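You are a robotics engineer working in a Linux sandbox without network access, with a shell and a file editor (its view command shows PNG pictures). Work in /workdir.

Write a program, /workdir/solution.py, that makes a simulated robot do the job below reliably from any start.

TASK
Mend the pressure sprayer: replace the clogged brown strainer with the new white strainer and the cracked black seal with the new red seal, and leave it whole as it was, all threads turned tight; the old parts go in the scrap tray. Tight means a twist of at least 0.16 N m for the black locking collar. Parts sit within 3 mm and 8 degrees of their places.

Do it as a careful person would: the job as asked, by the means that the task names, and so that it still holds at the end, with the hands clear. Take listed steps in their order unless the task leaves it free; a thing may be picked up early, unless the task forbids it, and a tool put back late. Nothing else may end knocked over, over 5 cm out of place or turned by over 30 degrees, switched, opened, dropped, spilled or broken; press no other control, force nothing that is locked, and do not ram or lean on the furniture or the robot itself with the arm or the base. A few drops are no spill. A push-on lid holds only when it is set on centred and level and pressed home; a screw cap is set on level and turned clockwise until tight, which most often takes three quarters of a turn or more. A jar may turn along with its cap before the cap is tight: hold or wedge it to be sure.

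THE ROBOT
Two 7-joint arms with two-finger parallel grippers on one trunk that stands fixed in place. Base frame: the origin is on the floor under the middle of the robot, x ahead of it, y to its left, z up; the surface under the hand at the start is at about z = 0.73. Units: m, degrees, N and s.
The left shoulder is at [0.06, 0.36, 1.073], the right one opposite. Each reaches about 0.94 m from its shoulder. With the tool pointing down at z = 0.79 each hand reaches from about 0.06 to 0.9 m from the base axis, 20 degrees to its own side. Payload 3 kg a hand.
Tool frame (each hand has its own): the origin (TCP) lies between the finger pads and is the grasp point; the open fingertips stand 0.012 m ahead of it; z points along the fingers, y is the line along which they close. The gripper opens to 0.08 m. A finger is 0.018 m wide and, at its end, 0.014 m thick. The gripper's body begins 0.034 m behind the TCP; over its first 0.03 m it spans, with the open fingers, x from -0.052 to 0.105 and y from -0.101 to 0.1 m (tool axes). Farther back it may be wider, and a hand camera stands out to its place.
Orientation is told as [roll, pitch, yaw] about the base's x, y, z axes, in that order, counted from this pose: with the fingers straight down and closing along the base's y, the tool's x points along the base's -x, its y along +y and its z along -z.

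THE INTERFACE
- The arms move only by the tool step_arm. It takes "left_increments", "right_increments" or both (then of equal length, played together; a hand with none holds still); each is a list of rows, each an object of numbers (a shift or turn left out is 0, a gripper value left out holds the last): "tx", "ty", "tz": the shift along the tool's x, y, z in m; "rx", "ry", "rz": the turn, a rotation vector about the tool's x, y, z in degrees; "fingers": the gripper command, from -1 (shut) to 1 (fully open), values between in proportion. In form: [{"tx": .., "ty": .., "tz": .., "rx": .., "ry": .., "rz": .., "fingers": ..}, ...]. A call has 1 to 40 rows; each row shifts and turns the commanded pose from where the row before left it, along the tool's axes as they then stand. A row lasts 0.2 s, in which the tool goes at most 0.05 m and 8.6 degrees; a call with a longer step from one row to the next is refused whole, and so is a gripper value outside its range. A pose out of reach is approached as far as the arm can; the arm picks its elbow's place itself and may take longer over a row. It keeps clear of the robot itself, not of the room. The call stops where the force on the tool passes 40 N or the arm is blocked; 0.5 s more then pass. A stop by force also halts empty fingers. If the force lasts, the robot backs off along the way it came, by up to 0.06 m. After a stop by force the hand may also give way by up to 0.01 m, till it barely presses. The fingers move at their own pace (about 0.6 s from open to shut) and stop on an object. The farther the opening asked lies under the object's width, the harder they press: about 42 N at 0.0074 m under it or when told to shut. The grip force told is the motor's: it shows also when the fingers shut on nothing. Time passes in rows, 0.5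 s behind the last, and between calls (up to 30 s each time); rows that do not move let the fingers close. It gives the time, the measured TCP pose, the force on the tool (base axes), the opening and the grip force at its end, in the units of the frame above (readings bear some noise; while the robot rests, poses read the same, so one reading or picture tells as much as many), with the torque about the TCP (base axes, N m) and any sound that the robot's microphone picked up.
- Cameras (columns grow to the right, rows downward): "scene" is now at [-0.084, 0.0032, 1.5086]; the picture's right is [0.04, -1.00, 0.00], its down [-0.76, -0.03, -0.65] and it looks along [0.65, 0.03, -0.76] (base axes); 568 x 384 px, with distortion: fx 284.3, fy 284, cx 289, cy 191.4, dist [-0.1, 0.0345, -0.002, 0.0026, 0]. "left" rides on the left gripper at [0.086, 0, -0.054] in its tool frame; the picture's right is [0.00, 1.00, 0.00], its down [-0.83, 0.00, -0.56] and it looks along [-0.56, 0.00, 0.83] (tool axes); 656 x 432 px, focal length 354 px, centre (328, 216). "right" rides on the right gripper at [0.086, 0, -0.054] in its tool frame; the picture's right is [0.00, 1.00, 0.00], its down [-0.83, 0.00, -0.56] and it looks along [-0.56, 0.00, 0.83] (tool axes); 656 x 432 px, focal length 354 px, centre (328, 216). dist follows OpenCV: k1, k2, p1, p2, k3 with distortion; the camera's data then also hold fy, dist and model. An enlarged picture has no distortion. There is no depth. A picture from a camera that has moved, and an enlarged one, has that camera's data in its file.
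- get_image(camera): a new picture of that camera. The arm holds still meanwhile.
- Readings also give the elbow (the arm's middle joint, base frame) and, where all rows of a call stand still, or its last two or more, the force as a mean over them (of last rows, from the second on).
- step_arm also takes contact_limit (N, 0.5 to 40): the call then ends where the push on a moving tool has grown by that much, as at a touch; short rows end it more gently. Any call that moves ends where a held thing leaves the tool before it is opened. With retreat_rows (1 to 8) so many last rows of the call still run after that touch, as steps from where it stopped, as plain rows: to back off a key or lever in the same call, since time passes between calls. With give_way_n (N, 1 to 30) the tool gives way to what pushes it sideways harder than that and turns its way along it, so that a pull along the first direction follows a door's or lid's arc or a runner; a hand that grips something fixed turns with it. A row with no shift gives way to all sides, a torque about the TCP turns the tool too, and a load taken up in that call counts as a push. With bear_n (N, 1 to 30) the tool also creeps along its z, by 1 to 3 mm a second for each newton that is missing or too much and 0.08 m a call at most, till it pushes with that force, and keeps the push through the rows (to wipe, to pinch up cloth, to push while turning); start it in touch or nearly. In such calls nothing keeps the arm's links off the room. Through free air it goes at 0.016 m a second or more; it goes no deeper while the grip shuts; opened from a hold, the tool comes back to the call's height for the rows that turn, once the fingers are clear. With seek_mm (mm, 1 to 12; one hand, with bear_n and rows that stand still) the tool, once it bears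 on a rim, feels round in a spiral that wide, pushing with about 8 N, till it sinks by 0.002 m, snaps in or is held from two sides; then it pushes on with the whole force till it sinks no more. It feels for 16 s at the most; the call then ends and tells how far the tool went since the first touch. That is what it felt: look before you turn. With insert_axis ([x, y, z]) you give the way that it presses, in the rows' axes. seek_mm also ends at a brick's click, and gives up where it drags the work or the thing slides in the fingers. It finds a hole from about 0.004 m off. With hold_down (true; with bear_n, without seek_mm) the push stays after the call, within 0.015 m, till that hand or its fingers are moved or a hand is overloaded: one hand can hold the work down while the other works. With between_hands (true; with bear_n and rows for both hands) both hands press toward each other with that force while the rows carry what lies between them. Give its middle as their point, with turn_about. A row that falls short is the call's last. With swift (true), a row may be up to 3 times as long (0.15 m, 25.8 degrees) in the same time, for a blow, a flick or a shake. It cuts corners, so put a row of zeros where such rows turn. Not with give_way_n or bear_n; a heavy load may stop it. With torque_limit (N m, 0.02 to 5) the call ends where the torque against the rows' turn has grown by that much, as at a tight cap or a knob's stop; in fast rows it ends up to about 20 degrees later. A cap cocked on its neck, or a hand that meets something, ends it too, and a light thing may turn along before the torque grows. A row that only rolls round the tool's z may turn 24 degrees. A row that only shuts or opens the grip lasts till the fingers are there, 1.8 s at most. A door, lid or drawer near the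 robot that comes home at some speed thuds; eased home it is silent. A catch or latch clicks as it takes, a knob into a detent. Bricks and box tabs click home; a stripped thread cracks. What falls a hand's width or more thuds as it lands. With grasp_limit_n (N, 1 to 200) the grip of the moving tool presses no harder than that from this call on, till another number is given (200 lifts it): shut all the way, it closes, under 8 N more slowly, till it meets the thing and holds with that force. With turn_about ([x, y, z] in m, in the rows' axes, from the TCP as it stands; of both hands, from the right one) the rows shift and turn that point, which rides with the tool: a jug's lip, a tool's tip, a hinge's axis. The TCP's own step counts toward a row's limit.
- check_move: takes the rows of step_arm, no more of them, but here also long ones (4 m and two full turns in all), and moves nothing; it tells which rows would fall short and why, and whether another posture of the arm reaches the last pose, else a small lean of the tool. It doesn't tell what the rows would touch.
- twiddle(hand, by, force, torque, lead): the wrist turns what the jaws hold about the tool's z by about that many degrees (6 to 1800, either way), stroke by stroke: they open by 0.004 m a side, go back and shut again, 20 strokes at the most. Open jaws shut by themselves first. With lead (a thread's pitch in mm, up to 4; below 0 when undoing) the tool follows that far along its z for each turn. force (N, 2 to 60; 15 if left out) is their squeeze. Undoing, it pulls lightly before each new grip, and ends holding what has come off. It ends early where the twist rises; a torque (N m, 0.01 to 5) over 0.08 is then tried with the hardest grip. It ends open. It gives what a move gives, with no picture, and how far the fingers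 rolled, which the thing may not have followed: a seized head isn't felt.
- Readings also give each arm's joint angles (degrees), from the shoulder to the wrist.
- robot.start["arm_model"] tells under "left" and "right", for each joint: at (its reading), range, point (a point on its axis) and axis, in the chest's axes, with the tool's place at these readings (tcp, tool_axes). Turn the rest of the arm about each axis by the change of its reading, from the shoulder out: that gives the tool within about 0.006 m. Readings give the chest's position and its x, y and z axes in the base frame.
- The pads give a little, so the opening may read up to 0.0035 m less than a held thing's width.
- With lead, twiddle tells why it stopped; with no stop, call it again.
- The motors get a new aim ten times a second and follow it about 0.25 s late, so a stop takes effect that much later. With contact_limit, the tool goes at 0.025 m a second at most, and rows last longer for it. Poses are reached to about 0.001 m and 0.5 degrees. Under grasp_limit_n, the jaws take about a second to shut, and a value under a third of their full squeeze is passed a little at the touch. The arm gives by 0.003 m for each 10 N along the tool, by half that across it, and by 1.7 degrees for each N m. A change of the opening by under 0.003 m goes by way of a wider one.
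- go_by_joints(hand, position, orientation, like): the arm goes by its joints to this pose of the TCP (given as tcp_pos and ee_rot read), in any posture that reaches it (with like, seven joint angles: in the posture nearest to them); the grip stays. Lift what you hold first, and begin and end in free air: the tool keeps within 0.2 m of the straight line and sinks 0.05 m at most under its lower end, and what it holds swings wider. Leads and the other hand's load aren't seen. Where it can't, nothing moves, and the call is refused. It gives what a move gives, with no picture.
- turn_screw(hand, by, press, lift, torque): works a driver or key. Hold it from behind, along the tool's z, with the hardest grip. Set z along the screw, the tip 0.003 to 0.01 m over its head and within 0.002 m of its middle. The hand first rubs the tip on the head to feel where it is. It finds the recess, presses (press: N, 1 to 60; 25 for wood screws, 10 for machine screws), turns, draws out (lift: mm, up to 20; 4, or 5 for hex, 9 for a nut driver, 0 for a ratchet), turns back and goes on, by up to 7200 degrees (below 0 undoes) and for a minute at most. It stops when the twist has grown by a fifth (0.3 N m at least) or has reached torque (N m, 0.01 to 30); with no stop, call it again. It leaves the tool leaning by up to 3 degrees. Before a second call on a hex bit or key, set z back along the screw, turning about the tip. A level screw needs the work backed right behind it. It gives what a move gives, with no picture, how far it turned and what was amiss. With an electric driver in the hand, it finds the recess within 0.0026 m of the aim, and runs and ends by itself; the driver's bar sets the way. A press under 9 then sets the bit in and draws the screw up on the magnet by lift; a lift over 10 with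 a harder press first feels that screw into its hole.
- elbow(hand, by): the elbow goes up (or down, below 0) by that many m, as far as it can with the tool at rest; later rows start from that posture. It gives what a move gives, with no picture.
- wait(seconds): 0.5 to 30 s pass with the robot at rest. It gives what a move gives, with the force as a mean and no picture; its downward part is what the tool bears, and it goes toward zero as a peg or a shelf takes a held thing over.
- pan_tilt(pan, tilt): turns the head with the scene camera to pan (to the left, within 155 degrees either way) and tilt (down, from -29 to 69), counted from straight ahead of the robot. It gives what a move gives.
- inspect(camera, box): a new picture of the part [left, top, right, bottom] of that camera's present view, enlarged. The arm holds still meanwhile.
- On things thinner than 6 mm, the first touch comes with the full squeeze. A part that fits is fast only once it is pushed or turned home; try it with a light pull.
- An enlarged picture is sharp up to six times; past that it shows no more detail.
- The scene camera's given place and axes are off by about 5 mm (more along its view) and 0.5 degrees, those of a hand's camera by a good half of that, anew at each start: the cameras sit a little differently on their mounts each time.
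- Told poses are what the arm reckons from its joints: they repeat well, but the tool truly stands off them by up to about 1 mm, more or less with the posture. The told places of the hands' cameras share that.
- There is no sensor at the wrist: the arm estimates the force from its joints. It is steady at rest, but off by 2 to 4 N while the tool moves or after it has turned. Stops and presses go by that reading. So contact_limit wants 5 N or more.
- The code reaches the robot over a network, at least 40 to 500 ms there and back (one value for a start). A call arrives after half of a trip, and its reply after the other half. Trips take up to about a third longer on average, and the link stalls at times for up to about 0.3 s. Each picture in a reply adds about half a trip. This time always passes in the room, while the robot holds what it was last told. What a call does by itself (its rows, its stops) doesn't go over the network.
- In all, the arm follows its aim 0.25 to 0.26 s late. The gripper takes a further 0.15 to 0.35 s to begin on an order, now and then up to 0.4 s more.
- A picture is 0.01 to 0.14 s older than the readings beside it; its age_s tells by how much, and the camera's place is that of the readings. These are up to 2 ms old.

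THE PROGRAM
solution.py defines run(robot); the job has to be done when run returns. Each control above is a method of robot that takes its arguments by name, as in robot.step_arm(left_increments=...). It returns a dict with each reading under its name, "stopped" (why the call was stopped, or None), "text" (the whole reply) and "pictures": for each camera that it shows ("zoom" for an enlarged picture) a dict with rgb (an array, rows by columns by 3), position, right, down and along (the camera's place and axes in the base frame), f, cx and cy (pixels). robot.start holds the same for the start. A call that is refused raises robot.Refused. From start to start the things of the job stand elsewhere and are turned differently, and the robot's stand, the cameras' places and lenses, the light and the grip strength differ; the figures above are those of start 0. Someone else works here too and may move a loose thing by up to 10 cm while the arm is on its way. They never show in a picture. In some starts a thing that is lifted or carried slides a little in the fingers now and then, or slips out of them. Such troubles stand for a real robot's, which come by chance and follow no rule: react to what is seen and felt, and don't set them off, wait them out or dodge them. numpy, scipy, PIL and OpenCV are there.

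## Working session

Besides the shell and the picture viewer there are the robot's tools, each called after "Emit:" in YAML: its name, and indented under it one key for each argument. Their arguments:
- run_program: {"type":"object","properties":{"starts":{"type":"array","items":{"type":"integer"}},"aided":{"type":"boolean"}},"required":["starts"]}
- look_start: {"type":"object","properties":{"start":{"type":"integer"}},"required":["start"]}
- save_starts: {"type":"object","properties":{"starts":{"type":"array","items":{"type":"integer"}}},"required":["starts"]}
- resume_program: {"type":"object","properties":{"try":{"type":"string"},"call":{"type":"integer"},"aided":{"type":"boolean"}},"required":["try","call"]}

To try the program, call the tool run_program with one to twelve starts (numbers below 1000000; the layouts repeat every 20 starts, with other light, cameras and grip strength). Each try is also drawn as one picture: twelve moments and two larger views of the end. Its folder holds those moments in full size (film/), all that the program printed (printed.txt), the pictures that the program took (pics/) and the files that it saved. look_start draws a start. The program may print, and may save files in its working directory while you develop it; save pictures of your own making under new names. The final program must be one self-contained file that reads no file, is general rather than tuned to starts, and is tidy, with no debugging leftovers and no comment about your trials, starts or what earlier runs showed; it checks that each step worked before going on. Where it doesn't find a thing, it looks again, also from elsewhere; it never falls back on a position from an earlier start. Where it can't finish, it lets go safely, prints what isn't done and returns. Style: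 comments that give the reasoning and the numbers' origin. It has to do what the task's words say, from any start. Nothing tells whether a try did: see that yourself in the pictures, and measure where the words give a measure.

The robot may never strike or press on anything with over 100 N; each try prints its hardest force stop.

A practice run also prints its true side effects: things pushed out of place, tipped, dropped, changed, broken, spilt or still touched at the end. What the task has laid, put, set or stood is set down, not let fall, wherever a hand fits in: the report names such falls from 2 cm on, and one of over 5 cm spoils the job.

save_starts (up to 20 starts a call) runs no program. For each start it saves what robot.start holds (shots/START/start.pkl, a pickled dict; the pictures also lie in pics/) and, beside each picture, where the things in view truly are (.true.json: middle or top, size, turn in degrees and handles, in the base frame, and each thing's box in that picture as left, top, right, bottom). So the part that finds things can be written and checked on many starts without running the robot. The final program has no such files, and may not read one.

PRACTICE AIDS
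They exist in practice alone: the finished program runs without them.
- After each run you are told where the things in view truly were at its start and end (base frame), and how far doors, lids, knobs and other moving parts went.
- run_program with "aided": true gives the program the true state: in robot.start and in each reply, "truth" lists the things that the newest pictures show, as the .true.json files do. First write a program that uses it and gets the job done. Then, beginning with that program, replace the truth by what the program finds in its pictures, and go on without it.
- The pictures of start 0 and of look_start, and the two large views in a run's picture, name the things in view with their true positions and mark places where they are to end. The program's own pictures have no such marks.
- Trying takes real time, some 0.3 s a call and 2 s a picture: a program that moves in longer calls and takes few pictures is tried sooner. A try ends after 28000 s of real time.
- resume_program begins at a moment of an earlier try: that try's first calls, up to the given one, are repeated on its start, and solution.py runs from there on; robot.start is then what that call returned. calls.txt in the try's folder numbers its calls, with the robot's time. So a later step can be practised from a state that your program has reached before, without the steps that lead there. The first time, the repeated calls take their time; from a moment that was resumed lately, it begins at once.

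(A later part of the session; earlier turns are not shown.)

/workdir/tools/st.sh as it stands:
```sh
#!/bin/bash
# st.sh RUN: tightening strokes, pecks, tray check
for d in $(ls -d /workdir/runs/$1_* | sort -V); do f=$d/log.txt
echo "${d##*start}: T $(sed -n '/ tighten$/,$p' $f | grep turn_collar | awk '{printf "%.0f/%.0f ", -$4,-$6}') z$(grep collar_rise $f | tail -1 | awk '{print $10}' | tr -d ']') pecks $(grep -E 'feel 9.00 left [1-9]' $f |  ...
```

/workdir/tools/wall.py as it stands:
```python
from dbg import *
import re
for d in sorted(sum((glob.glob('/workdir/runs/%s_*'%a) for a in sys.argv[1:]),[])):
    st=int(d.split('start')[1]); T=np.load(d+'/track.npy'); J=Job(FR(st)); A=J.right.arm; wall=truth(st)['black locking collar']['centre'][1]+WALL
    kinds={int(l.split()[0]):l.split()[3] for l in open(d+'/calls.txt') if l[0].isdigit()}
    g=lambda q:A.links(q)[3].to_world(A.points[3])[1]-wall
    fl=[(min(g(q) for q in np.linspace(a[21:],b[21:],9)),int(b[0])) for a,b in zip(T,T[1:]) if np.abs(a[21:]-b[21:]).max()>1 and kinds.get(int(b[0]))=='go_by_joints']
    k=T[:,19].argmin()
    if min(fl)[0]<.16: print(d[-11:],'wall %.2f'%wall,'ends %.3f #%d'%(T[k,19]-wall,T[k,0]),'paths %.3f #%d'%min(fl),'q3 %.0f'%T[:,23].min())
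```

Emit:
run_program:
  starts: [152,153,154,155,156,157,158,159,160,161,162,164]

```text
start 152: the program ran to its end; ended at 729 s after 495 calls; force stops 0; side effects: none; picture: runs/033_start152/film.png
truly, at the start (base frame, m): new white strainer middle [0.48, -0.246, 0.772], turned -103.0 degrees; new red seal middle [0.619, 0.003, 0.744], turned 125.0 degrees; yellow-handled air pump middle [0.505, 0.09, 0.917], turned -90.0 degrees; black locking collar middle [0.505, 0.09, 0.922], turned -90.0 degrees; scrap tray top [0.433, -0.115, 0.742], turned -90.0 degrees; white spray button middle [0.612, -0.305, 0.839], slid to -0.0 (shut 0.0, open 0.005); white spray head middle [0.612, -0.305, 0.807], turned 70.0 degrees; pink spray button middle [0.682, -0.332, 0.837], slid to -0.0 (shut 0.0, open 0.005); pressure sprayer tank middle [0.505, 0.097, 0.826], turned -90.0 degrees; purple spray button middle [0.739, -0.323, 0.837], slid to -0.0 (shut 0.0, open 0.005); pink spray head middle [0.682, -0.332, 0.805], turned -140.0 degrees; purple spray head middle [0.739, -0.323, 0.805], turned -30.0 degrees; flip lid of the solution bottle middle [0.844, -0.339, 0.893], turned to -0.0 degrees (shut 0.0, open 150.0); teal cap middle [0.844, -0.339, 0.883], turned 160.0 degrees; white-topped spray bottle middle [0.612, -0.305, 0.777], turned 70.0 degrees; dip tube of the white head middle [0.612, -0.301, 0.756], turned to -0.1 degrees (shut -32.0, open 32.0)
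truly, at the end (base frame, m): new red seal middle [0.505, 0.09, 0.926], turned -107.0 degrees; yellow-handled air pump middle [0.505, 0.09, 0.917], turned -16.0 degrees; black locking collar middle [0.505, 0.09, 0.922], turned 8.0 degrees; clogged brown strainer middle [0.434, -0.065, 0.784], turned -134.0 degrees; cracked black seal middle [0.432, -0.126, 0.748], turned -88.0 degrees; scrap tray top [0.433, -0.115, 0.742], turned -90.0 degrees; white spray button middle [0.612, -0.305, 0.839], slid to -0.0 (shut 0.0, open 0.005); white spray head middle [0.612, -0.305, 0.807], turned 70.0 degrees; white suction hose middle [0.428, 0.465, 0.734]
truly, parts that move: white spray button slides from 0 (shut) to 5 (open) mm: -0 at the start, -0 to -0 on the way, -0 at the end; pink spray button slides from 0 (shut) to 5 (open) mm: -0 at the start, -0 to -0 on the way, -0 at the end; purple spray button slides from 0 (shut) to 5 (open) mm: -0 at the start, -0 to -0 on the way, -0 at the end; flip lid of the solution bottle turns from 0 (shut) to 150 (open) degrees: -0 at the start, -0 to -0 on the way, -0 at the end; dip tube of the white head turns from -32 (shut) to 32 (open) degrees: -0.1 at the start, -0.1 to -0.1 on the way, -0.1 at the end; blue spray button slides from 0 (shut) to 5 (open) mm: -0 at the start, -0 to -0 on the way, -0 at the end; green spray button slides from 0 (shut) to 5 (open) mm: -0 at the start, -0 to -0 on the way, -0 at the end; dip tube of the pink head turns from -32 (shut) to 32 (open) degrees: -0.1 at the start, -0.1 to -0.1 on the way, -0.1 at the end
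Setback: the pump slipped out of the fingers.
The sprayer is mended and the old parts are in the scrap tray.

start 153: the program ran to its end; ended at 728 s after 472 calls; force stops 0; side effects: none; picture: runs/033_start153/film.png
truly, at the start (base frame, m): new white strainer middle [0.739, 0.009, 0.78], turned -47.0 degrees; new red seal middle [0.732, 0.089, 0.744], turned 128.0 degrees; yellow-handled air pump middle [0.605, 0.14, 0.917], turned -90.0 degrees; black locking collar middle [0.605, 0.14, 0.922], turned -90.0 degrees; scrap tray top [0.533, -0.065, 0.742], turned -90.0 degrees; white spray button middle [0.712, -0.255, 0.839], slid to -0.0 (shut 0.0, open 0.005); white spray head middle [0.712, -0.255, 0.807], turned 70.0 degrees; pressure sprayer tank middle [0.605, 0.147, 0.826], turned -90.0 degrees; pink spray button middle [0.782, -0.282, 0.837], slid to -0.0 (shut 0.0, open 0.005); pink spray head middle [0.782, -0.282, 0.805], turned -140.0 degrees; white-topped spray bottle middle [0.712, -0.255, 0.777], turned 70.0 degrees; purple spray button middle [0.839, -0.273, 0.837], slid to -0.0 (shut 0.0, open 0.005); dip tube of the white head middle [0.712, -0.251, 0.756], turned to -0.1 degrees (shut -32.0, open 32.0); scrap tray middle [0.533, -0.065, 0.753], turned -90.0 degrees; purple spray head middle [0.839, -0.273, 0.805], turned -30.0 degrees; pink-topped spray bottle middle [0.782, -0.282, 0.776], turned -140.0 degrees
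truly, at the end (base frame, m): new white strainer middle [0.605, 0.139, 0.881], turned -6.0 degrees; yellow-handled air pump middle [0.606, 0.139, 0.917], turned -81.0 degrees; black locking collar middle [0.605, 0.14, 0.922], turned -11.0 degrees; clogged brown strainer middle [0.533, -0.016, 0.784], turned -149.0 degrees; cracked black seal middle [0.534, -0.075, 0.748], turned -89.0 degrees; scrap tray top [0.533, -0.065, 0.742], turned -90.0 degrees
truly, parts that move: white spray button slides from 0 (shut) to 5 (open) mm: -0 at the start, -0 to -0 on the way, -0 at the end; pink spray button slides from 0 (shut) to 5 (open) mm: -0 at the start, -0 to -0 on the way, -0 at the end; purple spray button slides from 0 (shut) to 5 (open) mm: -0 at the start, -0 to -0 on the way, -0 at the end; dip tube of the white head turns from -32 (shut) to 32 (open) degrees: -0.1 at the start, -0.1 to -0.1 on the way, -0.1 at the end; blue spray button slides from 0 (shut) to 5 (open) mm: -0 at the start, -0 to -0 on the way, -0 at the end; green spray button slides from 0 (shut) to 5 (open) mm: -0 at the start, -0 to -0 on the way, -0 at the end; flip lid of the solution bottle turns from 0 (shut) to 150 (open) degrees: -0 at the start, -0 to -0 on the way, -0 at the end; dip tube of the green head turns from -32 (shut) to 32 (open) degrees: -0.1 at the start, -0.1 to -0.1 on the way, -0.1 at the end
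Setback: the pump slipped out of the fingers.
The sprayer is mended and the old parts are in the scrap tray.

start 154: the program ran to its end; ended at 590 s after 419 calls; force stops 0; side effects: none; picture: runs/033_start154/film.png
truly, at the start (base frame, m): new white strainer middle [0.534, -0.012, 0.78], turned -70.0 degrees; new red seal middle [0.443, -0.111, 0.744], turned 65.0 degrees; yellow-handled air pump middle [0.405, 0.09, 0.917], turned -90.0 degrees; black locking collar middle [0.405, 0.09, 0.922], turned -90.0 degrees; scrap tray top [0.333, -0.115, 0.742], turned -90.0 degrees; white spray button middle [0.512, -0.305, 0.839], slid to -0.0 (shut 0.0, open 0.005); pink spray button middle [0.582, -0.332, 0.837], slid to -0.0 (shut 0.0, open 0.005); white spray head middle [0.512, -0.305, 0.807], turned 70.0 degrees; purple spray button middle [0.639, -0.323, 0.837], slid to -0.0 (shut 0.0, open 0.005); pink spray head middle [0.582, -0.332, 0.805], turned -140.0 degrees; flip lid of the solution bottle middle [0.744, -0.339, 0.893], turned to -0.0 degrees (shut 0.0, open 150.0); purple spray head middle [0.639, -0.323, 0.805], turned -30.0 degrees; teal cap middle [0.744, -0.339, 0.883], turned 160.0 degrees; white-topped spray bottle middle [0.512, -0.305, 0.777], turned 70.0 degrees; pink-topped spray bottle middle [0.582, -0.332, 0.776], turned -140.0 degrees; dip tube of the white head middle [0.512, -0.301, 0.756], turned to -0.1 degrees (shut -32.0, open 32.0)
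truly, at the end (base frame, m): new white strainer middle [0.405, 0.09, 0.881], turned -112.0 degrees; new red seal middle [0.405, 0.09, 0.926], turned 106.0 degrees; yellow-handled air pump middle [0.405, 0.09, 0.917], turned -30.0 degrees; black locking collar middle [0.405, 0.09, 0.922], turned 7.0 degrees; clogged brown strainer middle [0.333, -0.065, 0.784], turned -134.0 degrees; cracked black seal middle [0.333, -0.125, 0.748], turned -80.0 degrees; scrap tray top [0.333, -0.115, 0.742], turned -90.0 degrees; white spray button middle [0.512, -0.305, 0.839], slid to -0.0 (shut 0.0, open 0.005); white spray head middle [0.512, -0.305, 0.807], turned 70.0 degrees; blue spray button middle [0.52, 0.5, 0.837], slid to -0.0 (shut 0.0, open 0.005); blue spray head middle [0.52, 0.5, 0.805], turned 0.0 degrees; pink spray button middle [0.582, -0.332, 0.837], slid to -0.0 (shut 0.0, open 0.005); pink spray head middle [0.582, -0.332, 0.805], turned -140.0 degrees; white suction hose middle [0.328, 0.465, 0.734]; white-topped spray bottle middle [0.512, -0.305, 0.777], turned 70.0 degrees; orange hose coupling middle [0.448, 0.445, 0.737], turned -90.0 degrees
truly, parts that move: white spray button slides from 0 (shut) to 5 (open) mm: -0 at the start, -0 to -0 on the way, -0 at the end; pink spray button slides from 0 (shut) to 5 (open) mm: -0 at the start, -0 to -0 on the way, -0 at the end; purple spray button slides from 0 (shut) to 5 (open) mm: -0 at the start, -0 to -0 on the way, -0 at the end; flip lid of the solution bottle turns from 0 (shut) to 150 (open) degrees: -0 at the start, -0 to -0 on the way, -0 at the end; dip tube of the white head turns from -32 (shut) to 32 (open) degrees: -0.1 at the start, -0.1 to -0.1 on the way, -0.1 at the end; blue spray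 button slides from 0 (shut) to 5 (open) mm: -0 at the start, -0 to -0 on the way, -0 at the end; green spray button slides from 0 (shut) to 5 (open) mm: -0 at the start, -0 to -0 on the way, -0 at the end
The sprayer is mended and the old parts are in the scrap tray.

start 155: the program ran to its end; ended at 824 s after 485 calls; force stops 0; side effects: none; picture: runs/033_start155/film.png
truly, at the start (base frame, m): new white strainer middle [0.644, -0.267, 0.751], turned 5.0 degrees; new red seal middle [0.736, 0.023, 0.744], turned 157.0 degrees; yellow-handled air pump middle [0.605, 0.09, 0.917], turned -90.0 degrees; black locking collar middle [0.605, 0.09, 0.922], turned -90.0 degrees; scrap tray top [0.533, -0.115, 0.742], turned -90.0 degrees; pressure sprayer tank middle [0.605, 0.097, 0.826], turned -90.0 degrees; white spray button middle [0.712, -0.305, 0.839], slid to -0.0 (shut 0.0, open 0.005); white spray head middle [0.712, -0.305, 0.807], turned 70.0 degrees; sprayer repair board middle [0.595, 0.09, 0.756], turned -90.0 degrees; pink spray button middle [0.782, -0.332, 0.837], slid to -0.0 (shut 0.0, open 0.005); pink spray head middle [0.782, -0.332, 0.805], turned -140.0 degrees; blue spray button middle [0.72, 0.5, 0.837], slid to -0.0 (shut 0.0, open 0.005); white-topped spray bottle middle [0.712, -0.305, 0.777], turned 70.0 degrees; scrap tray middle [0.533, -0.115, 0.753], turned -90.0 degrees; purple spray button middle [0.839, -0.323, 0.837], slid to -0.0 (shut 0.0, open 0.005); blue spray head middle [0.72, 0.5, 0.805], turned 0.0 degrees
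truly, at the end (base frame, m): yellow-handled air pump middle [0.605, 0.09, 0.917], turned -11.0 degrees; black locking collar middle [0.605, 0.09, 0.922], turned 12.0 degrees; clogged brown strainer middle [0.533, -0.066, 0.784], turned -148.0 degrees; cracked black seal middle [0.533, -0.125, 0.748], turned 156.0 degrees; scrap tray top [0.533, -0.115, 0.742], turned -90.0 degrees
truly, parts that move: white spray button slides from 0 (shut) to 5 (open) mm: -0 at the start, -0 to -0 on the way, -0 at the end; pink spray button slides from 0 (shut) to 5 (open) mm: -0 at the start, -0 to -0 on the way, -0 at the end; blue spray button slides from 0 (shut) to 5 (open) mm: -0 at the start, -0 to -0 on the way, -0 at the end; purple spray button slides from 0 (shut) to 5 (open) mm: -0 at the start, -0 to -0 on the way, -0 at the end; green spray button slides from 0 (shut) to 5 (open) mm: -0 at the start, -0 to -0 on the way, -0 at the end; dip tube of the green head turns from -32 (shut) to 32 (open) degrees: -0.1 at the start, -0.1 to -0.1 on the way, -0.1 at the end; dip tube of the white head turns from -32 (shut) to 32 (open) degrees: -0.1 at the start, -0.1 to -0.1 on the way, -0.1 at the end; dip tube of the pink head turns from -32 (shut) to 32 (open) degrees: -0.1 at the start, -0.1 to -0.1 on the way, -0.1 at the end
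Setback: something is in the way of the collar.
The sprayer is mended and the old parts are in the scrap tray.

start 156: the program ran to its end; ended at 633 s after 427 calls; force stops 0; side effects: none; picture: runs/033_start156/film.png
truly, at the start (base frame, m): new white strainer middle [0.534, -0.001, 0.78], turned 164.0 degrees; new red seal middle [0.529, -0.107, 0.744], turned -80.0 degrees; yellow-handled air pump middle [0.405, 0.14, 0.917], turned -90.0 degrees; black locking collar middle [0.405, 0.14, 0.922], turned -90.0 degrees; scrap tray top [0.356, -0.066, 0.742], turned 91.0 degrees; flip lid of the solution bottle middle [0.744, -0.289, 0.893], turned to -0.0 degrees (shut 0.0, open 150.0); teal cap middle [0.744, -0.289, 0.883], turned 160.0 degrees; purple spray button middle [0.639, -0.273, 0.837], slid to -0.0 (shut 0.0, open 0.005); pink spray button middle [0.582, -0.282, 0.837], slid to -0.0 (shut 0.0, open 0.005); purple spray head middle [0.639, -0.273, 0.805], turned -30.0 degrees; white spray head middle [0.512, -0.255, 0.807], turned 70.0 degrees; pink spray head middle [0.582, -0.282, 0.805], turned -140.0 degrees; purple-topped spray bottle middle [0.639, -0.273, 0.776], turned -30.0 degrees; pink-topped spray bottle middle [0.582, -0.282, 0.776], turned -140.0 degrees; solution bottle middle [0.744, -0.289, 0.808], turned 160.0 degrees; white-topped spray bottle middle [0.512, -0.255, 0.777], turned 70.0 degrees
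truly, at the end (base frame, m): new white strainer middle [0.405, 0.14, 0.881], turned -157.0 degrees; new red seal middle [0.405, 0.14, 0.926], turned -95.0 degrees; yellow-handled air pump middle [0.404, 0.141, 0.917], turned -19.0 degrees; black locking collar middle [0.405, 0.14, 0.922], turned 5.0 degrees; clogged brown strainer middle [0.378, -0.027, 0.784], turned -134.0 degrees; cracked black seal middle [0.357, -0.077, 0.748], turned 152.0 degrees; scrap tray top [0.356, -0.066, 0.742], turned 91.0 degrees; white spray button middle [0.512, -0.255, 0.839], slid to -0.0 (shut 0.0, open 0.005); white spray head middle [0.512, -0.255, 0.807], turned 70.0 degrees; blue spray button middle [0.52, 0.55, 0.837], slid to -0.0 (shut 0.0, open 0.005); pink spray button middle [0.582, -0.282, 0.837], slid to -0.0 (shut 0.0, open 0.005); pressure sprayer tank middle [0.405, 0.148, 0.826], turned -90.0 degrees; blue spray head middle [0.52, 0.55, 0.805], turned 0.0 degrees; pink spray head middle [0.582, -0.282, 0.805], turned -140.0 degrees; white-topped spray bottle middle [0.512, -0.255, 0.777], turned 70.0 degrees
truly, parts that move: flip lid of the solution bottle turns from 0 (shut) to 150 (open) degrees: -0 at the start, -0 to -0 on the way, -0 at the end; purple spray button slides from 0 (shut) to 5 (open) mm: -0 at the start, -0 to -0 on the way, -0 at the end; pink spray button slides from 0 (shut) to 5 (open) mm: -0 at the start, -0 to -0 on the way, -0 at the end; blue spray button slides from 0 (shut) to 5 (open) mm: -0 at the start, -0 to -0 on the way, -0 at the end; white spray button slides from 0 (shut) to 5 (open) mm: -0 at the start, -0 to -0 on the way, -0 at the end; green spray button slides from 0 (shut) to 5 (open) mm: -0 at the start, -0 to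 -0 on the way, -0 at the end; dip tube of the white head turns from -32 (shut) to 32 (open) degrees: -0.1 at the start, -0.1 to -0.1 on the way, -0.1 at the end; dip tube of the purple head turns from -32 (shut) to 32 (open) degrees: -0.1 at the start, -0.1 to -0.1 on the way, -0.1 at the end
The sprayer is mended and the old parts are in the scrap tray.

start 157: the program ran to its end; ended at 671 s after 426 calls; force stops 0; side effects: none; picture: runs/033_start157/film.png
truly, at the start (base frame, m): new white strainer middle [0.432, -0.052, 0.78], turned 88.0 degrees; new red seal middle [0.537, -0.139, 0.744], turned 90.0 degrees; yellow-handled air pump middle [0.405, 0.14, 0.917], turned -90.0 degrees; black locking collar middle [0.405, 0.14, 0.922], turned -90.0 degrees; scrap tray top [0.333, -0.065, 0.742], turned -90.0 degrees; flip lid of the solution bottle middle [0.744, -0.289, 0.893], turned to -0.0 degrees (shut 0.0, open 150.0); teal cap middle [0.744, -0.289, 0.883], turned 160.0 degrees; purple spray button middle [0.639, -0.273, 0.837], slid to -0.0 (shut 0.0, open 0.005); pink spray button middle [0.582, -0.282, 0.837], slid to -0.0 (shut 0.0, open 0.005); purple spray head middle [0.639, -0.273, 0.805], turned -30.0 degrees; pressure sprayer tank middle [0.405, 0.147, 0.826], turned -90.0 degrees; pink spray head middle [0.582, -0.282, 0.805], turned -140.0 degrees; white spray head middle [0.512, -0.255, 0.807], turned 70.0 degrees; blue spray button middle [0.52, 0.55, 0.837], slid to -0.0 (shut 0.0, open 0.005); blue spray head middle [0.52, 0.55, 0.805], turned 0.0 degrees; solution bottle middle [0.744, -0.289, 0.808], turned 160.0 degrees
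truly, at the end (base frame, m): yellow-handled air pump middle [0.404, 0.141, 0.917], turned -14.0 degrees; black locking collar middle [0.405, 0.14, 0.922], turned -10.0 degrees; clogged brown strainer middle [0.333, -0.015, 0.784], turned -133.0 degrees; cracked black seal middle [0.332, -0.076, 0.748], turned -74.0 degrees; scrap tray top [0.333, -0.065, 0.742], turned -90.0 degrees; white spray button middle [0.512, -0.255, 0.839], slid to -0.0 (shut 0.0, open 0.005); white spray head middle [0.512, -0.255, 0.807], turned 70.0 degrees; blue spray button middle [0.52, 0.55, 0.837], slid to -0.0 (shut 0.0, open 0.005); pink spray button middle [0.582, -0.282, 0.837], slid to -0.0 (shut 0.0, open 0.005); pressure sprayer tank middle [0.405, 0.148, 0.826], turned -91.0 degrees; blue spray head middle [0.52, 0.55, 0.805], turned 0.0 degrees; pink spray head middle [0.582, -0.282, 0.805], turned -140.0 degrees; white-topped spray bottle middle [0.512, -0.255, 0.777], turned 70.0 degrees
truly, parts that move: flip lid of the solution bottle turns from 0 (shut) to 150 (open) degrees: -0 at the start, -0 to -0 on the way, -0 at the end; purple spray button slides from 0 (shut) to 5 (open) mm: -0 at the start, -0 to -0 on the way, -0 at the end; pink spray button slides from 0 (shut) to 5 (open) mm: -0 at the start, -0 to -0 on the way, -0 at the end; blue spray button slides from 0 (shut) to 5 (open) mm: -0 at the start, -0 to -0 on the way, -0 at the end; white spray button slides from 0 (shut) to 5 (open) mm: -0 at the start, -0 to -0 on the way, -0 at the end; green spray button slides from 0 (shut) to 5 (open) mm: -0 at the start, -0 to -0 on the way, -0 at the end; dip tube of the white head turns from -32 (shut) to 32 (open) degrees: -0.1 at the start, -0.1 to -0.1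 on the way, -0.1 at the end; dip tube of the purple head turns from -32 (shut) to 32 (open) degrees: -0.1 at the start, -0.1 to -0.1 on the way, -0.1 at the end
The sprayer is mended and the old parts are in the scrap tray.

start 158: the program ran to its end; ended at 865 s after 491 calls; force stops 0; side effects: none; picture: runs/033_start158/film.png
truly, at the start (base frame, m): new white strainer middle [0.5, 0.008, 0.78], turned -12.0 degrees; new red seal middle [0.482, -0.186, 0.74], turned 162.0 degrees; yellow-handled air pump middle [0.405, 0.14, 0.917], turned -90.0 degrees; black locking collar middle [0.405, 0.14, 0.922], turned -90.0 degrees; scrap tray top [0.333, -0.065, 0.742], turned -90.0 degrees; flip lid of the solution bottle middle [0.744, -0.289, 0.893], turned to -0.0 degrees (shut 0.0, open 150.0); teal cap middle [0.744, -0.289, 0.883], turned 160.0 degrees; purple spray button middle [0.639, -0.273, 0.837], slid to -0.0 (shut 0.0, open 0.005); pink spray button middle [0.582, -0.282, 0.837], slid to -0.0 (shut 0.0, open 0.005); purple spray head middle [0.639, -0.273, 0.805], turned -30.0 degrees; pink spray head middle [0.582, -0.282, 0.805], turned -140.0 degrees; white spray head middle [0.512, -0.255, 0.807], turned 70.0 degrees; solution bottle middle [0.744, -0.289, 0.808], turned 160.0 degrees; purple-topped spray bottle middle [0.639, -0.273, 0.776], turned -30.0 degrees; pink-topped spray bottle middle [0.582, -0.282, 0.776], turned -140.0 degrees; dip tube of the purple head middle [0.635, -0.274, 0.756], turned to -0.1 degrees (shut -32.0, open 32.0)
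truly, at the end (base frame, m): new white strainer middle [0.405, 0.14, 0.881], turned 37.0 degrees; yellow-handled air pump middle [0.406, 0.14, 0.917], turned -4.0 degrees; black locking collar middle [0.405, 0.14, 0.922], turned 4.0 degrees; clogged brown strainer middle [0.355, -0.026, 0.784], turned -149.0 degrees; cracked black seal middle [0.332, -0.075, 0.748], turned 152.0 degrees; scrap tray top [0.333, -0.065, 0.742], turned -90.0 degrees; white spray button middle [0.512, -0.255, 0.839], slid to -0.0 (shut 0.0, open 0.005); white spray head middle [0.512, -0.255, 0.807], turned 70.0 degrees; blue spray button middle [0.52, 0.55, 0.837], slid to -0.0 (shut 0.0, open 0.005); pink spray button middle [0.582, -0.282, 0.837], slid to -0.0 (shut 0.0, open 0.005); pressure sprayer tank middle [0.405, 0.147, 0.826], turned -89.0 degrees; blue spray head middle [0.52, 0.55, 0.805], turned 0.0 degrees; pink spray head middle [0.582, -0.282, 0.805], turned -140.0 degrees; white-topped spray bottle middle [0.512, -0.255, 0.777], turned 70.0 degrees
truly, parts that move: flip lid of the solution bottle turns from 0 (shut) to 150 (open) degrees: -0 at the start, -0 to -0 on the way, -0 at the end; purple spray button slides from 0 (shut) to 5 (open) mm: -0 at the start, -0 to -0 on the way, -0 at the end; pink spray button slides from 0 (shut) to 5 (open) mm: -0 at the start, -0 to -0 on the way, -0 at the end; dip tube of the purple head turns from -32 (shut) to 32 (open) degrees: -0.1 at the start, -0.1 to -0.1 on the way, -0.1 at the end; blue spray button slides from 0 (shut) to 5 (open) mm: -0 at the start, -0 to -0 on the way, -0 at the end; white spray button slides from 0 (shut) to 5 (open) mm: -0 at the start, -0 to -0 on the way, -0 at the end; green spray button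 slides from 0 (shut) to 5 (open) mm: -0 at the start, -0 to -0 on the way, -0 at the end; dip tube of the white head turns from -32 (shut) to 32 (open) degrees: -0.1 at the start, -0.1 to -0.1 on the way, -0.1 at the end
Setback: the pump slipped out of the fingers.
Setback: the new seal slipped out of the fingers.
The sprayer is mended and the old parts are in the scrap tray.

start 159: the program ran to its end; ended at 799 s after 436 calls; force stops 0; side effects: none; picture: runs/033_start159/film.png
truly, at the start (base frame, m): new white strainer middle [0.607, 0.065, 0.78], turned -75.0 degrees; new red seal middle [0.615, -0.182, 0.741], turned -180.0 degrees; yellow-handled air pump middle [0.505, 0.14, 0.917], turned -90.0 degrees; black locking collar middle [0.505, 0.14, 0.922], turned -90.0 degrees; scrap tray top [0.433, -0.065, 0.742], turned -90.0 degrees; pressure sprayer tank middle [0.505, 0.147, 0.826], turned -90.0 degrees; white spray button middle [0.613, -0.255, 0.839], slid to -0.0 (shut 0.0, open 0.005); pink spray button middle [0.682, -0.281, 0.837], slid to -0.0 (shut 0.0, open 0.005); white spray head middle [0.613, -0.255, 0.807], turned 70.0 degrees; purple spray button middle [0.739, -0.273, 0.837], slid to -0.0 (shut 0.0, open 0.005); flip lid of the solution bottle middle [0.844, -0.288, 0.893], turned to -0.0 degrees (shut 0.0, open 150.0); pink spray head middle [0.682, -0.281, 0.805], turned -140.0 degrees; teal cap middle [0.844, -0.289, 0.883], turned 160.0 degrees; purple spray head middle [0.739, -0.273, 0.805], turned -30.0 degrees; sprayer repair board middle [0.495, 0.14, 0.756], turned -90.0 degrees; white-topped spray bottle middle [0.613, -0.255, 0.777], turned 70.0 degrees
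truly, at the end (base frame, m): new white strainer middle [0.505, 0.14, 0.881], turned 114.0 degrees; new red seal middle [0.505, 0.14, 0.926], turned -57.0 degrees; yellow-handled air pump middle [0.505, 0.14, 0.917], turned -16.0 degrees; black locking collar middle [0.505, 0.14, 0.922], turned 10.0 degrees; clogged brown strainer middle [0.433, -0.016, 0.784], turned -147.0 degrees; cracked black seal middle [0.434, -0.074, 0.748], turned 153.0 degrees; scrap tray top [0.433, -0.065, 0.742], turned -90.0 degrees; white spray button middle [0.613, -0.255, 0.839], slid to -0.0 (shut 0.0, open 0.005)
truly, parts that move: white spray button slides from 0 (shut) to 5 (open) mm: -0 at the start, -0 to -0 on the way, -0 at the end; pink spray button slides from 0 (shut) to 5 (open) mm: -0 at the start, -0 to -0 on the way, -0 at the end; purple spray button slides from 0 (shut) to 5 (open) mm: -0 at the start, -0 to -0 on the way, -0 at the end; flip lid of the solution bottle turns from 0 (shut) to 150 (open) degrees: -0 at the start, -0 to -0 on the way, -0 at the end; blue spray button slides from 0 (shut) to 5 (open) mm: -0 at the start, -0 to -0 on the way, -0 at the end; green spray button slides from 0 (shut) to 5 (open) mm: -0 at the start, -0 to -0 on the way, -0 at the end; dip tube of the white head turns from -32 (shut) to 32 (open) degrees: -0.1 at the start, -0.1 to -0.1 on the way, -0.1 at the end; dip tube of the pink head turns from -32 (shut) to 32 (open) degrees: -0.1 at the start, -0.1 to -0.1 on the way, -0.1 at the end
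The sprayer is mended and the old parts are in the scrap tray.

start 160: the program ran to its end; ended at 644 s after 426 calls; force stops 0; side effects: none; picture: runs/033_start160/film.png
truly, at the start (base frame, m): new white strainer middle [0.665, -0.042, 0.78], turned 158.0 degrees; new red seal middle [0.627, -0.21, 0.744], turned -49.0 degrees; yellow-handled air pump middle [0.555, 0.09, 0.917], turned -90.0 degrees; black locking collar middle [0.555, 0.09, 0.922], turned -90.0 degrees; scrap tray top [0.483, -0.115, 0.742], turned -90.0 degrees; white spray button middle [0.662, -0.305, 0.839], slid to -0.0 (shut 0.0, open 0.005); white spray head middle [0.662, -0.305, 0.807], turned 70.0 degrees; pink spray button middle [0.732, -0.332, 0.837], slid to -0.0 (shut 0.0, open 0.005); pink spray head middle [0.732, -0.332, 0.805], turned -140.0 degrees; white-topped spray bottle middle [0.662, -0.305, 0.777], turned 70.0 degrees; dip tube of the white head middle [0.662, -0.301, 0.756], turned to -0.1 degrees (shut -32.0, open 32.0); purple spray button middle [0.789, -0.323, 0.837], slid to -0.0 (shut 0.0, open 0.005); scrap tray middle [0.483, -0.115, 0.753], turned -90.0 degrees; purple spray head middle [0.789, -0.323, 0.805], turned -30.0 degrees; pink-topped spray bottle middle [0.732, -0.332, 0.776], turned -140.0 degrees; pressure sprayer tank middle [0.555, 0.097, 0.826], turned -90.0 degrees
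truly, at the end (base frame, m): new white strainer middle [0.554, 0.09, 0.881], turned 104.0 degrees; new red seal middle [0.555, 0.09, 0.926], turned -70.0 degrees; yellow-handled air pump middle [0.554, 0.09, 0.917], turned -12.0 degrees; black locking collar middle [0.555, 0.09, 0.922], turned -3.0 degrees; clogged brown strainer middle [0.462, -0.076, 0.784], turned -147.0 degrees; cracked black seal middle [0.484, -0.125, 0.748], turned 152.0 degrees; scrap tray top [0.483, -0.115, 0.742], turned -90.0 degrees
truly, parts that move: white spray button slides from 0 (shut) to 5 (open) mm: -0 at the start, -0 to -0 on the way, -0 at the end; pink spray button slides from 0 (shut) to 5 (open) mm: -0 at the start, -0 to -0 on the way, -0 at the end; dip tube of the white head turns from -32 (shut) to 32 (open) degrees: -0.1 at the start, -0.1 to -0.1 on the way, -0.1 at the end; purple spray button slides from 0 (shut) to 5 (open) mm: -0 at the start, -0 to -0 on the way, -0 at the end; blue spray button slides from 0 (shut) to 5 (open) mm: -0 at the start, -0 to -0 on the way, -0 at the end; green spray button slides from 0 (shut) to 5 (open) mm: -0 at the start, -0 to -0 on the way, -0 at the end; flip lid of the solution bottle turns from 0 (shut) to 150 (open) degrees: -0 at the start, -0 to -0 on the way, -0 at the end; dip tube of the pink head turns from -32 (shut) to 32 (open) degrees: -0.1 at the start, -0.1 to -0.1 on the way, -0.1 at the end
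The sprayer is mended and the old parts are in the scrap tray.

start 161: the program ran to its end; ended at 688 s after 427 calls; force stops 0; side effects: none; picture: runs/033_start161/film.png
truly, at the start (base frame, m): new white strainer middle [0.547, 0.069, 0.78], turned -125.0 degrees; new red seal middle [0.53, -0.194, 0.744], turned -56.0 degrees; yellow-handled air pump middle [0.455, 0.09, 0.917], turned -90.0 degrees; black locking collar middle [0.455, 0.09, 0.922], turned -90.0 degrees; scrap tray top [0.383, -0.115, 0.742], turned -90.0 degrees; white spray button middle [0.562, -0.305, 0.839], slid to -0.0 (shut 0.0, open 0.005); pink spray button middle [0.632, -0.332, 0.837], slid to -0.0 (shut 0.0, open 0.005); white spray head middle [0.562, -0.305, 0.807], turned 70.0 degrees; purple spray button middle [0.689, -0.323, 0.837], slid to -0.0 (shut 0.0, open 0.005); flip lid of the solution bottle middle [0.794, -0.339, 0.893], turned to -0.0 degrees (shut 0.0, open 150.0); pink spray head middle [0.632, -0.332, 0.805], turned -140.0 degrees; teal cap middle [0.794, -0.339, 0.883], turned 160.0 degrees; purple spray head middle [0.689, -0.323, 0.805], turned -30.0 degrees; blue spray button middle [0.57, 0.5, 0.837], slid to -0.0 (shut 0.0, open 0.005); pressure sprayer tank middle [0.455, 0.097, 0.826], turned -90.0 degrees; blue spray head middle [0.57, 0.5, 0.805], turned 0.0 degrees
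truly, at the end (base frame, m): new white strainer middle [0.454, 0.09, 0.881], turned 12.0 degrees; yellow-handled air pump middle [0.455, 0.089, 0.917], turned -21.0 degrees; black locking collar middle [0.455, 0.09, 0.922], turned -5.0 degrees; clogged brown strainer middle [0.384, -0.066, 0.784], turned -133.0 degrees; cracked black seal middle [0.383, -0.124, 0.748], turned 152.0 degrees; scrap tray top [0.383, -0.115, 0.742], turned -90.0 degrees; white spray button middle [0.562, -0.305, 0.839], slid to -0.0 (shut 0.0, open 0.005); white spray head middle [0.562, -0.305, 0.807], turned 70.0 degrees; blue spray button middle [0.57, 0.5, 0.837], slid to -0.0 (shut 0.0, open 0.005); blue spray head middle [0.57, 0.5, 0.805], turned 0.0 degrees; white suction hose middle [0.378, 0.465, 0.734]; pink spray button middle [0.632, -0.332, 0.837], slid to -0.0 (shut 0.0, open 0.005)
truly, parts that move: white spray button slides from 0 (shut) to 5 (open) mm: -0 at the start, -0 to -0 on the way, -0 at the end; pink spray button slides from 0 (shut) to 5 (open) mm: -0 at the start, -0 to -0 on the way, -0 at the end; purple spray button slides from 0 (shut) to 5 (open) mm: -0 at the start, -0 to -0 on the way, -0 at the end; flip lid of the solution bottle turns from 0 (shut) to 150 (open) degrees: -0 at the start, -0 to -0 on the way, -0 at the end; blue spray button slides from 0 (shut) to 5 (open) mm: -0 at the start, -0 to -0 on the way, -0 at the end; dip tube of the white head turns from -32 (shut) to 32 (open) degrees: -0.1 at the start, -0.1 to -0.1 on the way, -0.1 at the end; green spray button slides from 0 (shut) to 5 (open) mm: -0 at the start, -0 to -0 on the way, -0 at the end; dip tube of the pink head turns from -32 (shut) to 32 (open) degrees: -0.1 at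 the start, -0.1 to -0.1 on the way, -0.1 at the end
The sprayer is mended and the old parts are in the scrap tray.

start 162: the program ran to its end; ended at 695 s after 433 calls; force stops 0; side effects: none; picture: runs/033_start162/film.png
truly, at the start (base frame, m): new white strainer middle [0.558, -0.068, 0.78], turned 122.0 degrees; new red seal middle [0.578, -0.187, 0.738], turned -105.0 degrees; yellow-handled air pump middle [0.455, 0.14, 0.917], turned -90.0 degrees; black locking collar middle [0.455, 0.14, 0.922], turned -90.0 degrees; scrap tray top [0.383, -0.065, 0.742], turned -90.0 degrees; white spray button middle [0.562, -0.255, 0.839], slid to -0.0 (shut 0.0, open 0.005); pressure sprayer tank middle [0.455, 0.147, 0.826], turned -90.0 degrees; white spray head middle [0.562, -0.255, 0.807], turned 70.0 degrees; pink spray button middle [0.632, -0.282, 0.837], slid to -0.0 (shut 0.0, open 0.005); pink spray head middle [0.632, -0.282, 0.805], turned -140.0 degrees; blue spray button middle [0.57, 0.55, 0.837], slid to -0.0 (shut 0.0, open 0.005); purple spray button middle [0.689, -0.273, 0.837], slid to -0.0 (shut 0.0, open 0.005); blue spray head middle [0.57, 0.55, 0.805], turned 0.0 degrees; purple spray head middle [0.689, -0.273, 0.805], turned -30.0 degrees; white-topped spray bottle middle [0.562, -0.255, 0.777], turned 70.0 degrees; green spray button middle [0.68, 0.57, 0.839], slid to -0.0 (shut 0.0, open 0.005)
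truly, at the end (base frame, m): new white strainer middle [0.455, 0.14, 0.881], turned 91.0 degrees; yellow-handled air pump middle [0.455, 0.14, 0.917], turned -13.0 degrees; black locking collar middle [0.455, 0.14, 0.922], turned -7.0 degrees; clogged brown strainer middle [0.382, -0.016, 0.784], turned -148.0 degrees; cracked black seal middle [0.383, -0.075, 0.748], turned 152.0 degrees; scrap tray top [0.383, -0.065, 0.742], turned -90.0 degrees; white spray button middle [0.562, -0.255, 0.839], slid to -0.0 (shut 0.0, open 0.005); white spray head middle [0.562, -0.255, 0.807], turned 70.0 degrees; pressure sprayer tank middle [0.455, 0.147, 0.826], turned -89.0 degrees; blue spray button middle [0.57, 0.55, 0.837], slid to -0.0 (shut 0.0, open 0.005)
truly, parts that move: white spray button slides from 0 (shut) to 5 (open) mm: -0 at the start, -0 to -0 on the way, -0 at the end; pink spray button slides from 0 (shut) to 5 (open) mm: -0 at the start, -0 to -0 on the way, -0 at the end; blue spray button slides from 0 (shut) to 5 (open) mm: -0 at the start, -0 to -0 on the way, -0 at the end; purple spray button slides from 0 (shut) to 5 (open) mm: -0 at the start, -0 to -0 on the way, -0 at the end; green spray button slides from 0 (shut) to 5 (open) mm: -0 at the start, -0 to -0 on the way, -0 at the end; flip lid of the solution bottle turns from 0 (shut) to 150 (open) degrees: -0 at the start, -0 to -0 on the way, -0 at the end; dip tube of the white head turns from -32 (shut) to 32 (open) degrees: -0.1 at the start, -0.1 to -0.1 on the way, -0.1 at the end; dip tube of the purple head turns from -32 (shut) to 32 (open) degrees: -0.1 at the start, -0.1 to -0.1 on the way, -0.1 at the end
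The sprayer is mended and the old parts are in the scrap tray.

start 164: the program ran to its end; ended at 755 s after 425 calls; force stops 0; side effects: none; picture: runs/033_start164/film.png
truly, at the start (base frame, m): new white strainer middle [0.605, 0.015, 0.78], turned -43.0 degrees; new red seal middle [0.559, -0.075, 0.744], turned -45.0 degrees; yellow-handled air pump middle [0.505, 0.14, 0.917], turned -90.0 degrees; black locking collar middle [0.505, 0.14, 0.922], turned -90.0 degrees; scrap tray top [0.433, -0.065, 0.742], turned -90.0 degrees; white spray button middle [0.612, -0.255, 0.839], slid to -0.0 (shut 0.0, open 0.005); white spray head middle [0.612, -0.255, 0.807], turned 70.0 degrees; pressure sprayer tank middle [0.505, 0.147, 0.826], turned -90.0 degrees; pink spray button middle [0.682, -0.282, 0.837], slid to -0.0 (shut 0.0, open 0.005); pink spray head middle [0.682, -0.282, 0.805], turned -140.0 degrees; purple spray button middle [0.739, -0.273, 0.837], slid to -0.0 (shut 0.0, open 0.005)
truly, at the end (base frame, m): new white strainer middle [0.504, 0.14, 0.881], turned 1.0 degrees; new red seal middle [0.504, 0.14, 0.926], turned -42.0 degrees; yellow-handled air pump middle [0.504, 0.14, 0.917], turned -23.0 degrees; black locking collar middle [0.505, 0.14, 0.922], turned 6.0 degrees; clogged brown strainer middle [0.434, -0.014, 0.784], turned -149.0 degrees; cracked black seal middle [0.433, -0.075, 0.748], turned 151.0 degrees; scrap tray top [0.433, -0.065, 0.742], turned -90.0 degrees; white spray button middle [0.612, -0.255, 0.839], slid to -0.0 (shut 0.0, open 0.005)
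truly, parts that move: white spray button slides from 0 (shut) to 5 (open) mm: -0 at the start, -0 to -0 on the way, -0 at the end; pink spray button slides from 0 (shut) to 5 (open) mm: -0 at the start, -0 to -0 on the way, -0 at the end; purple spray button slides from 0 (shut) to 5 (open) mm: -0 at the start, -0 to -0 on the way, -0 at the end; blue spray button slides from 0 (shut) to 5 (open) mm: -0 at the start, -0 to -0 on the way, -0 at the end; green spray button slides from 0 (shut) to 5 (open) mm: -0 at the start, -0 to -0 on the way, -0 at the end; dip tube of the white head turns from -32 (shut) to 32 (open) degrees: -0.1 at the start, -0.1 to -0.1 on the way, -0.1 at the end; flip lid of the solution bottle turns from 0 (shut) to 150 (open) degrees: -0 at the start, -0 to -0 on the way, -0 at the end; dip tube of the green head turns from -32 (shut) to 32 (open) degrees: -0.1 at the start, -0.1 to -0.1 on the way, -0.1 at the end
The sprayer is mended and the old parts are in the scrap tray.
```

```bash
cd /workdir; grep -l leant runs/033*/log.txt; ./py tools/wall.py 033; tools/st.sh 033; sed -n 34,62p runs/033_start155/log.txt | cut -c1-200; grep -h "   >" runs/03[23]_*/log.txt | sed 's/^[^>]*> //; s/[0-9.]\+/N/g' | sort | uniq -c | sort -rn | cut -c1-200
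```

```text
33_start152 wall -0.60 ends 0.148 #213 paths 0.148 #213 q3 -9
33_start154 wall -0.60 ends 0.150 #254 paths 0.150 #254 q3 -2
33_start156 wall -0.55 ends 0.157 #255 paths 0.157 #258 q3 -5
33_start157 wall -0.55 ends 0.143 #255 paths 0.143 #254 q3 -5
33_start158 wall -0.55 ends 0.133 #270 paths 0.133 #271 q3 -37
33_start161 wall -0.60 ends 0.157 #255 paths 0.157 #255 q3 -1
33_start162 wall -0.55 ends 0.147 #254 paths 0.147 #254 q3 -9
152: T 270/270 270/270 270/270 45/45 45/44 45/3  z-10.7 pecks 3 tray 0.91 0.86  mouth 0.41 0.65  grip 0.64
153: T 270/270 270/270 270/270 50/49 45/45 45/2  z-10.6 pecks 0 tray 0.67 0.93  mouth 0.67 0.67  grip 0.83
154: T 270/270 270/270 270/270 116/116 45/1  z-10.5 pecks 0 tray 0.94 0.93  mouth 0.76 0.76  grip 0.81
155: T 270/270 270/270 270/270 45/45 45/44 45/5  z-10.7 pecks 0 tray 0.95 0.94  mouth 0.69 0.69  grip 0.83
156: T 270/270 270/270 270/270 45/45 45/44 45/4  z-11.0 pecks 0 tray 0.95 0.92  mouth 0.69 0.69  grip 0.73
157: T 270/270 270/270 268/268 45/45 45/45 45/12  z-10.8 pecks 0 tray 0.87 0.95  mouth 0.40 0.45  grip 0.78
158: T 270/270 270/270 270/270 45/45 45/44 45/4  z-10.6 pecks 1 tray 0.83 0.89  mouth 0.61 0.74  grip 0.76
159: T 270/270 270/270 270/270 45/45 45/42 45/8  z-10.7 pecks 0 tray 0.96 0.90  mouth 0.68 0.70  grip 0.79
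160: T 270/270 270/270 270/270 45/45 45/44 45/5  z-10.8 pecks 0 tray 0.90 0.92  mouth 0.69 0.70  grip 0.82
161: T 270/270 270/270 270/270 45/45 45/44 45/5  z-10.8 pecks 0 tray 0.93 0.94  mouth 0.67 0.67  grip 0.81
162: T 270/270 270/270 270/270 45/45 45/44 45/16 45/5  z-10.8 pecks 0 tray 0.99 0.86  mouth 0.28 0.66  grip 0.81
164: T 270/270 270/270 270/270 45/45 45/45 45/4  z-10.5 pecks 0 tray 0.90 0.97  mouth 0.66 0.68  grip 0.79
#74 129s    shut left True 56.00
#75 134s    turn_collar 270.00 turned 270.20 M -0.09 F [5.3 8.7 12.3]
#79 140s    fit r27 collar_rise COLLAR 0.85 [-0.2 -0.2 -4.9] tilt 0.27
#81 143s    shut left True 56.20
#82 148s    turn_collar 270.00 turned 270.41 M -0.10 F [3.5 10.8 10.4]
#86 154s    fit r28 collar_rise COLLAR 0.91 [-0.2 -0.0 -1.9] tilt 0.23
#88 158s    shut left True 56.30
#89 162s    turn_collar 220.92 turned 221.21 M -0.05 F [3.5 7.5 6.0]
#94 166s    comes_off rise 1 min 0.169 at0 0.190 at7 0.369 max 0.557
#97 169s    comes_off rise 2 min 0.268 at0 0.279 at7 0.323 max 0.551
#97 169s    comes_off -> True
#98 171s put_down left
#98 171s    choose r29 left cost 0.00 clear 44.49 [-0.1 -0.1 -45.4] [-49.1 235.4 36.1]
#101 180s    grip r30 collar 0.95 [1.1 0.0 35.8] was [-0.1 -0.0 36.1] lean [-0.4 -0.1] 
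#103 183s      > step_arm stopped in row 6 (left hand): TOUCH
#103 183s    feel 32.00 left 12.25 off [-0.3 -0.3 0.0] F [-1.7 1.4 0.6]
#104 184s !!! Mishap something is in the way of the collar
#104 184s take_off_collar
#131 226s    fit r31 see_loose STRAINER 0.29 [229.1 429.8 -94.0] tilt 179.38
#131 226s    fit r32 see_loose STRAINER 0.13 [-131.9 360.0 -181.3] tilt 0.60
#131 226s    fit r33 see_loose STRAINER 0.24 [-1.2 24.3 100.9] tilt 171.67
#131 226s    fit r34 see_loose STRAINER 0.33 [228.4 432.6 -190.7] tilt 0.88
#131 226s    fit r35 see_loose STRAINER 0.19 [4.6 -71.2 55.0] tilt 173.79
#131 226s    fit r36 see_loose STRAINER 0.19 [6.4 -296.1 -183.3] tilt 5.19
#131 226s    fit r37 see_loose STRAINER 0.36 [285.6 464.6 -174.3] tilt 83.67
#131 226s    fit r38 see_loose STRAINER 0.27 [-72.0 -32.8 -167.6] tilt 84.71
#131 226s    fit r39 see_loose STRAINER 0.31 [260.4 490.3 -176.0] tilt 82.98
#131 226s    fit r40 see_loose STRAINER 0.33 [-128.6 -143.8 -148.7] tilt 86.30
#131 226s    fit r41 see_loose STRAINER 0.24 [-61.8 372.3 -172.7] tilt 88.54
     78 step_arm stopped in row N (left hand): TOUCH
     32 step_arm stopped in row N (left hand): the torque grew by the amount asked
     16 step_arm stopped in row N (right hand): TOUCH
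      2 step_arm stopped in row N (left hand): the held thing left the tool
      1 step_arm stopped in row N (right hand): the force on the tool passed its limit at N N (the readings are from after the stop); the commande
      1 step_arm heard: thud | stopped in row N (right hand): the held thing left the tool
      1 step_arm heard: thud | stopped in row N (left hand): the held thing left the tool
      1 go_by_joints heard: thud, thud | stopped (right hand): the held thing left the tool
```

```bash
cd /workdir && sed -n 63,76p runs/033_start155/log.txt | cut -c1-200; for s in 152 153 158; do echo == $s; grep -n -B4 -A1 '!!!' runs/033_start$s/log.txt | cut -c1-170; done; grep -h "lower_into" runs/033_start162/log.txt runs/033_start157/log.txt | grep fit | awk '$7<0.5'
```

```text
#131 226s    fit r42 see_loose STRAINER 0.25 [-70.6 371.6 -175.5] tilt 85.64
#131 226s    fit r43 leaflet_face LEAFLET 0.64 [214.2 -126.6 -183.8] tilt 0.00
#131 226s put_down left
#131 226s    choose r44 left cost 0.00 clear 57.02 [-0.4 -0.2 -47.4] [-48.3 234.6 35.8]
#134 252s    grip r45 collar 0.96 [0.8 0.2 46.1] was [1.1 0.0 35.8] lean [-1.0 -0.3] 
#137 257s    feel 32.00 left 2.03 off [0.3 -0.3 2.0] F [-2.3 -0.1 2.4]
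#139 260s take_out_pump
#144 266s    rec r46 see_on_tank pump OK 0.91 sc 0.62 tint 0.84 [-0.0 -0.1 -60.4] tilt 0.11 
#144 266s    fit r47 see_on_tank PUMP 0.91 [-0.0 -0.0 -60.3] tilt 0.12
#144 266s    fit r48 see_on_tank PUMP 0.91 [-0.1 -0.2 -60.1] tilt 0.00
#144 266s lift_off left pump
#147 271s    feel 30.00 left -0.06 off [-0.0 -0.0 -0.1] F [-0.6 0.1 2.1]
#148 273s    shut left True 30.40
#151 277s    grip r49 pump 0.89 [-0.0 0.3 113.7] was [-0.0 0.0 114.0] lean [-0.0 -0.2] 
== 152
179-#320 472s    shut left True 30.00
180-#320 472s    take way [0.0 0.0 1.0]
181-#321 473s lower_into left
182-#322 476s      > step_arm heard: thud | stopped in row 13 (left hand): the held thing left the tool
183:#323 477s !!! Mishap the pump slipped out of the fingers
184-#323 477s install pump
== 153
171-#310 479s    rec r111 take pump OK 0.86 sc 0.67 0.35 tint 0.89 [75.6 174.9 -176.1] tilt 0.19 
172-#312 482s    feel 40.00 left -0.33 off [-0.1 0.1 -0.3] F [-0.1 -0.4 1.4]
173-#313 484s    shut left True 30.40
174-#313 484s    take way [0.0 0.0 1.0]
175:#315 487s !!! Mishap the pump slipped out of the fingers
176-#315 487s install pump
== 158
49-#115 207s    shut left True 30.20
50-#118 211s    grip r27 pump 0.86 [0.2 -0.1 113.6] was [-0.1 0.0 114.1] lean [-0.1 0.1] 
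51-#118 211s    fit r28 lift_off SEAL 0.70 [-0.7 -0.4 5.5] tilt 0.31
52-#118 211s lower_into left
53:#120 217s !!! Mishap the pump slipped out of the fingers
54-#120 217s take_out_pump
--
137-#268 464s    shut right True 45.00
138-#268 464s    take way [0.0 0.0 1.0]
139-#269 466s lower_into right
140-#271 472s      > go_by_joints heard: thud, thud | stopped (right hand): the held thing left the tool
141:#272 474s !!! Mishap the new seal slipped out of the fingers
142-#272 474s install new seal
#280 451s    fit r100 lower_into STRAINER 0.28 [2.7 3.6 -74.6] tilt 0.00
#236 372s    fit r79 lower_into NECK 0.40 [-6.2 -6.0 -0.0] tilt 0.00
#357 556s    fit r136 lower_into PUMP 0.45 [1.8 0.4 -60.1] tilt 0.00
```

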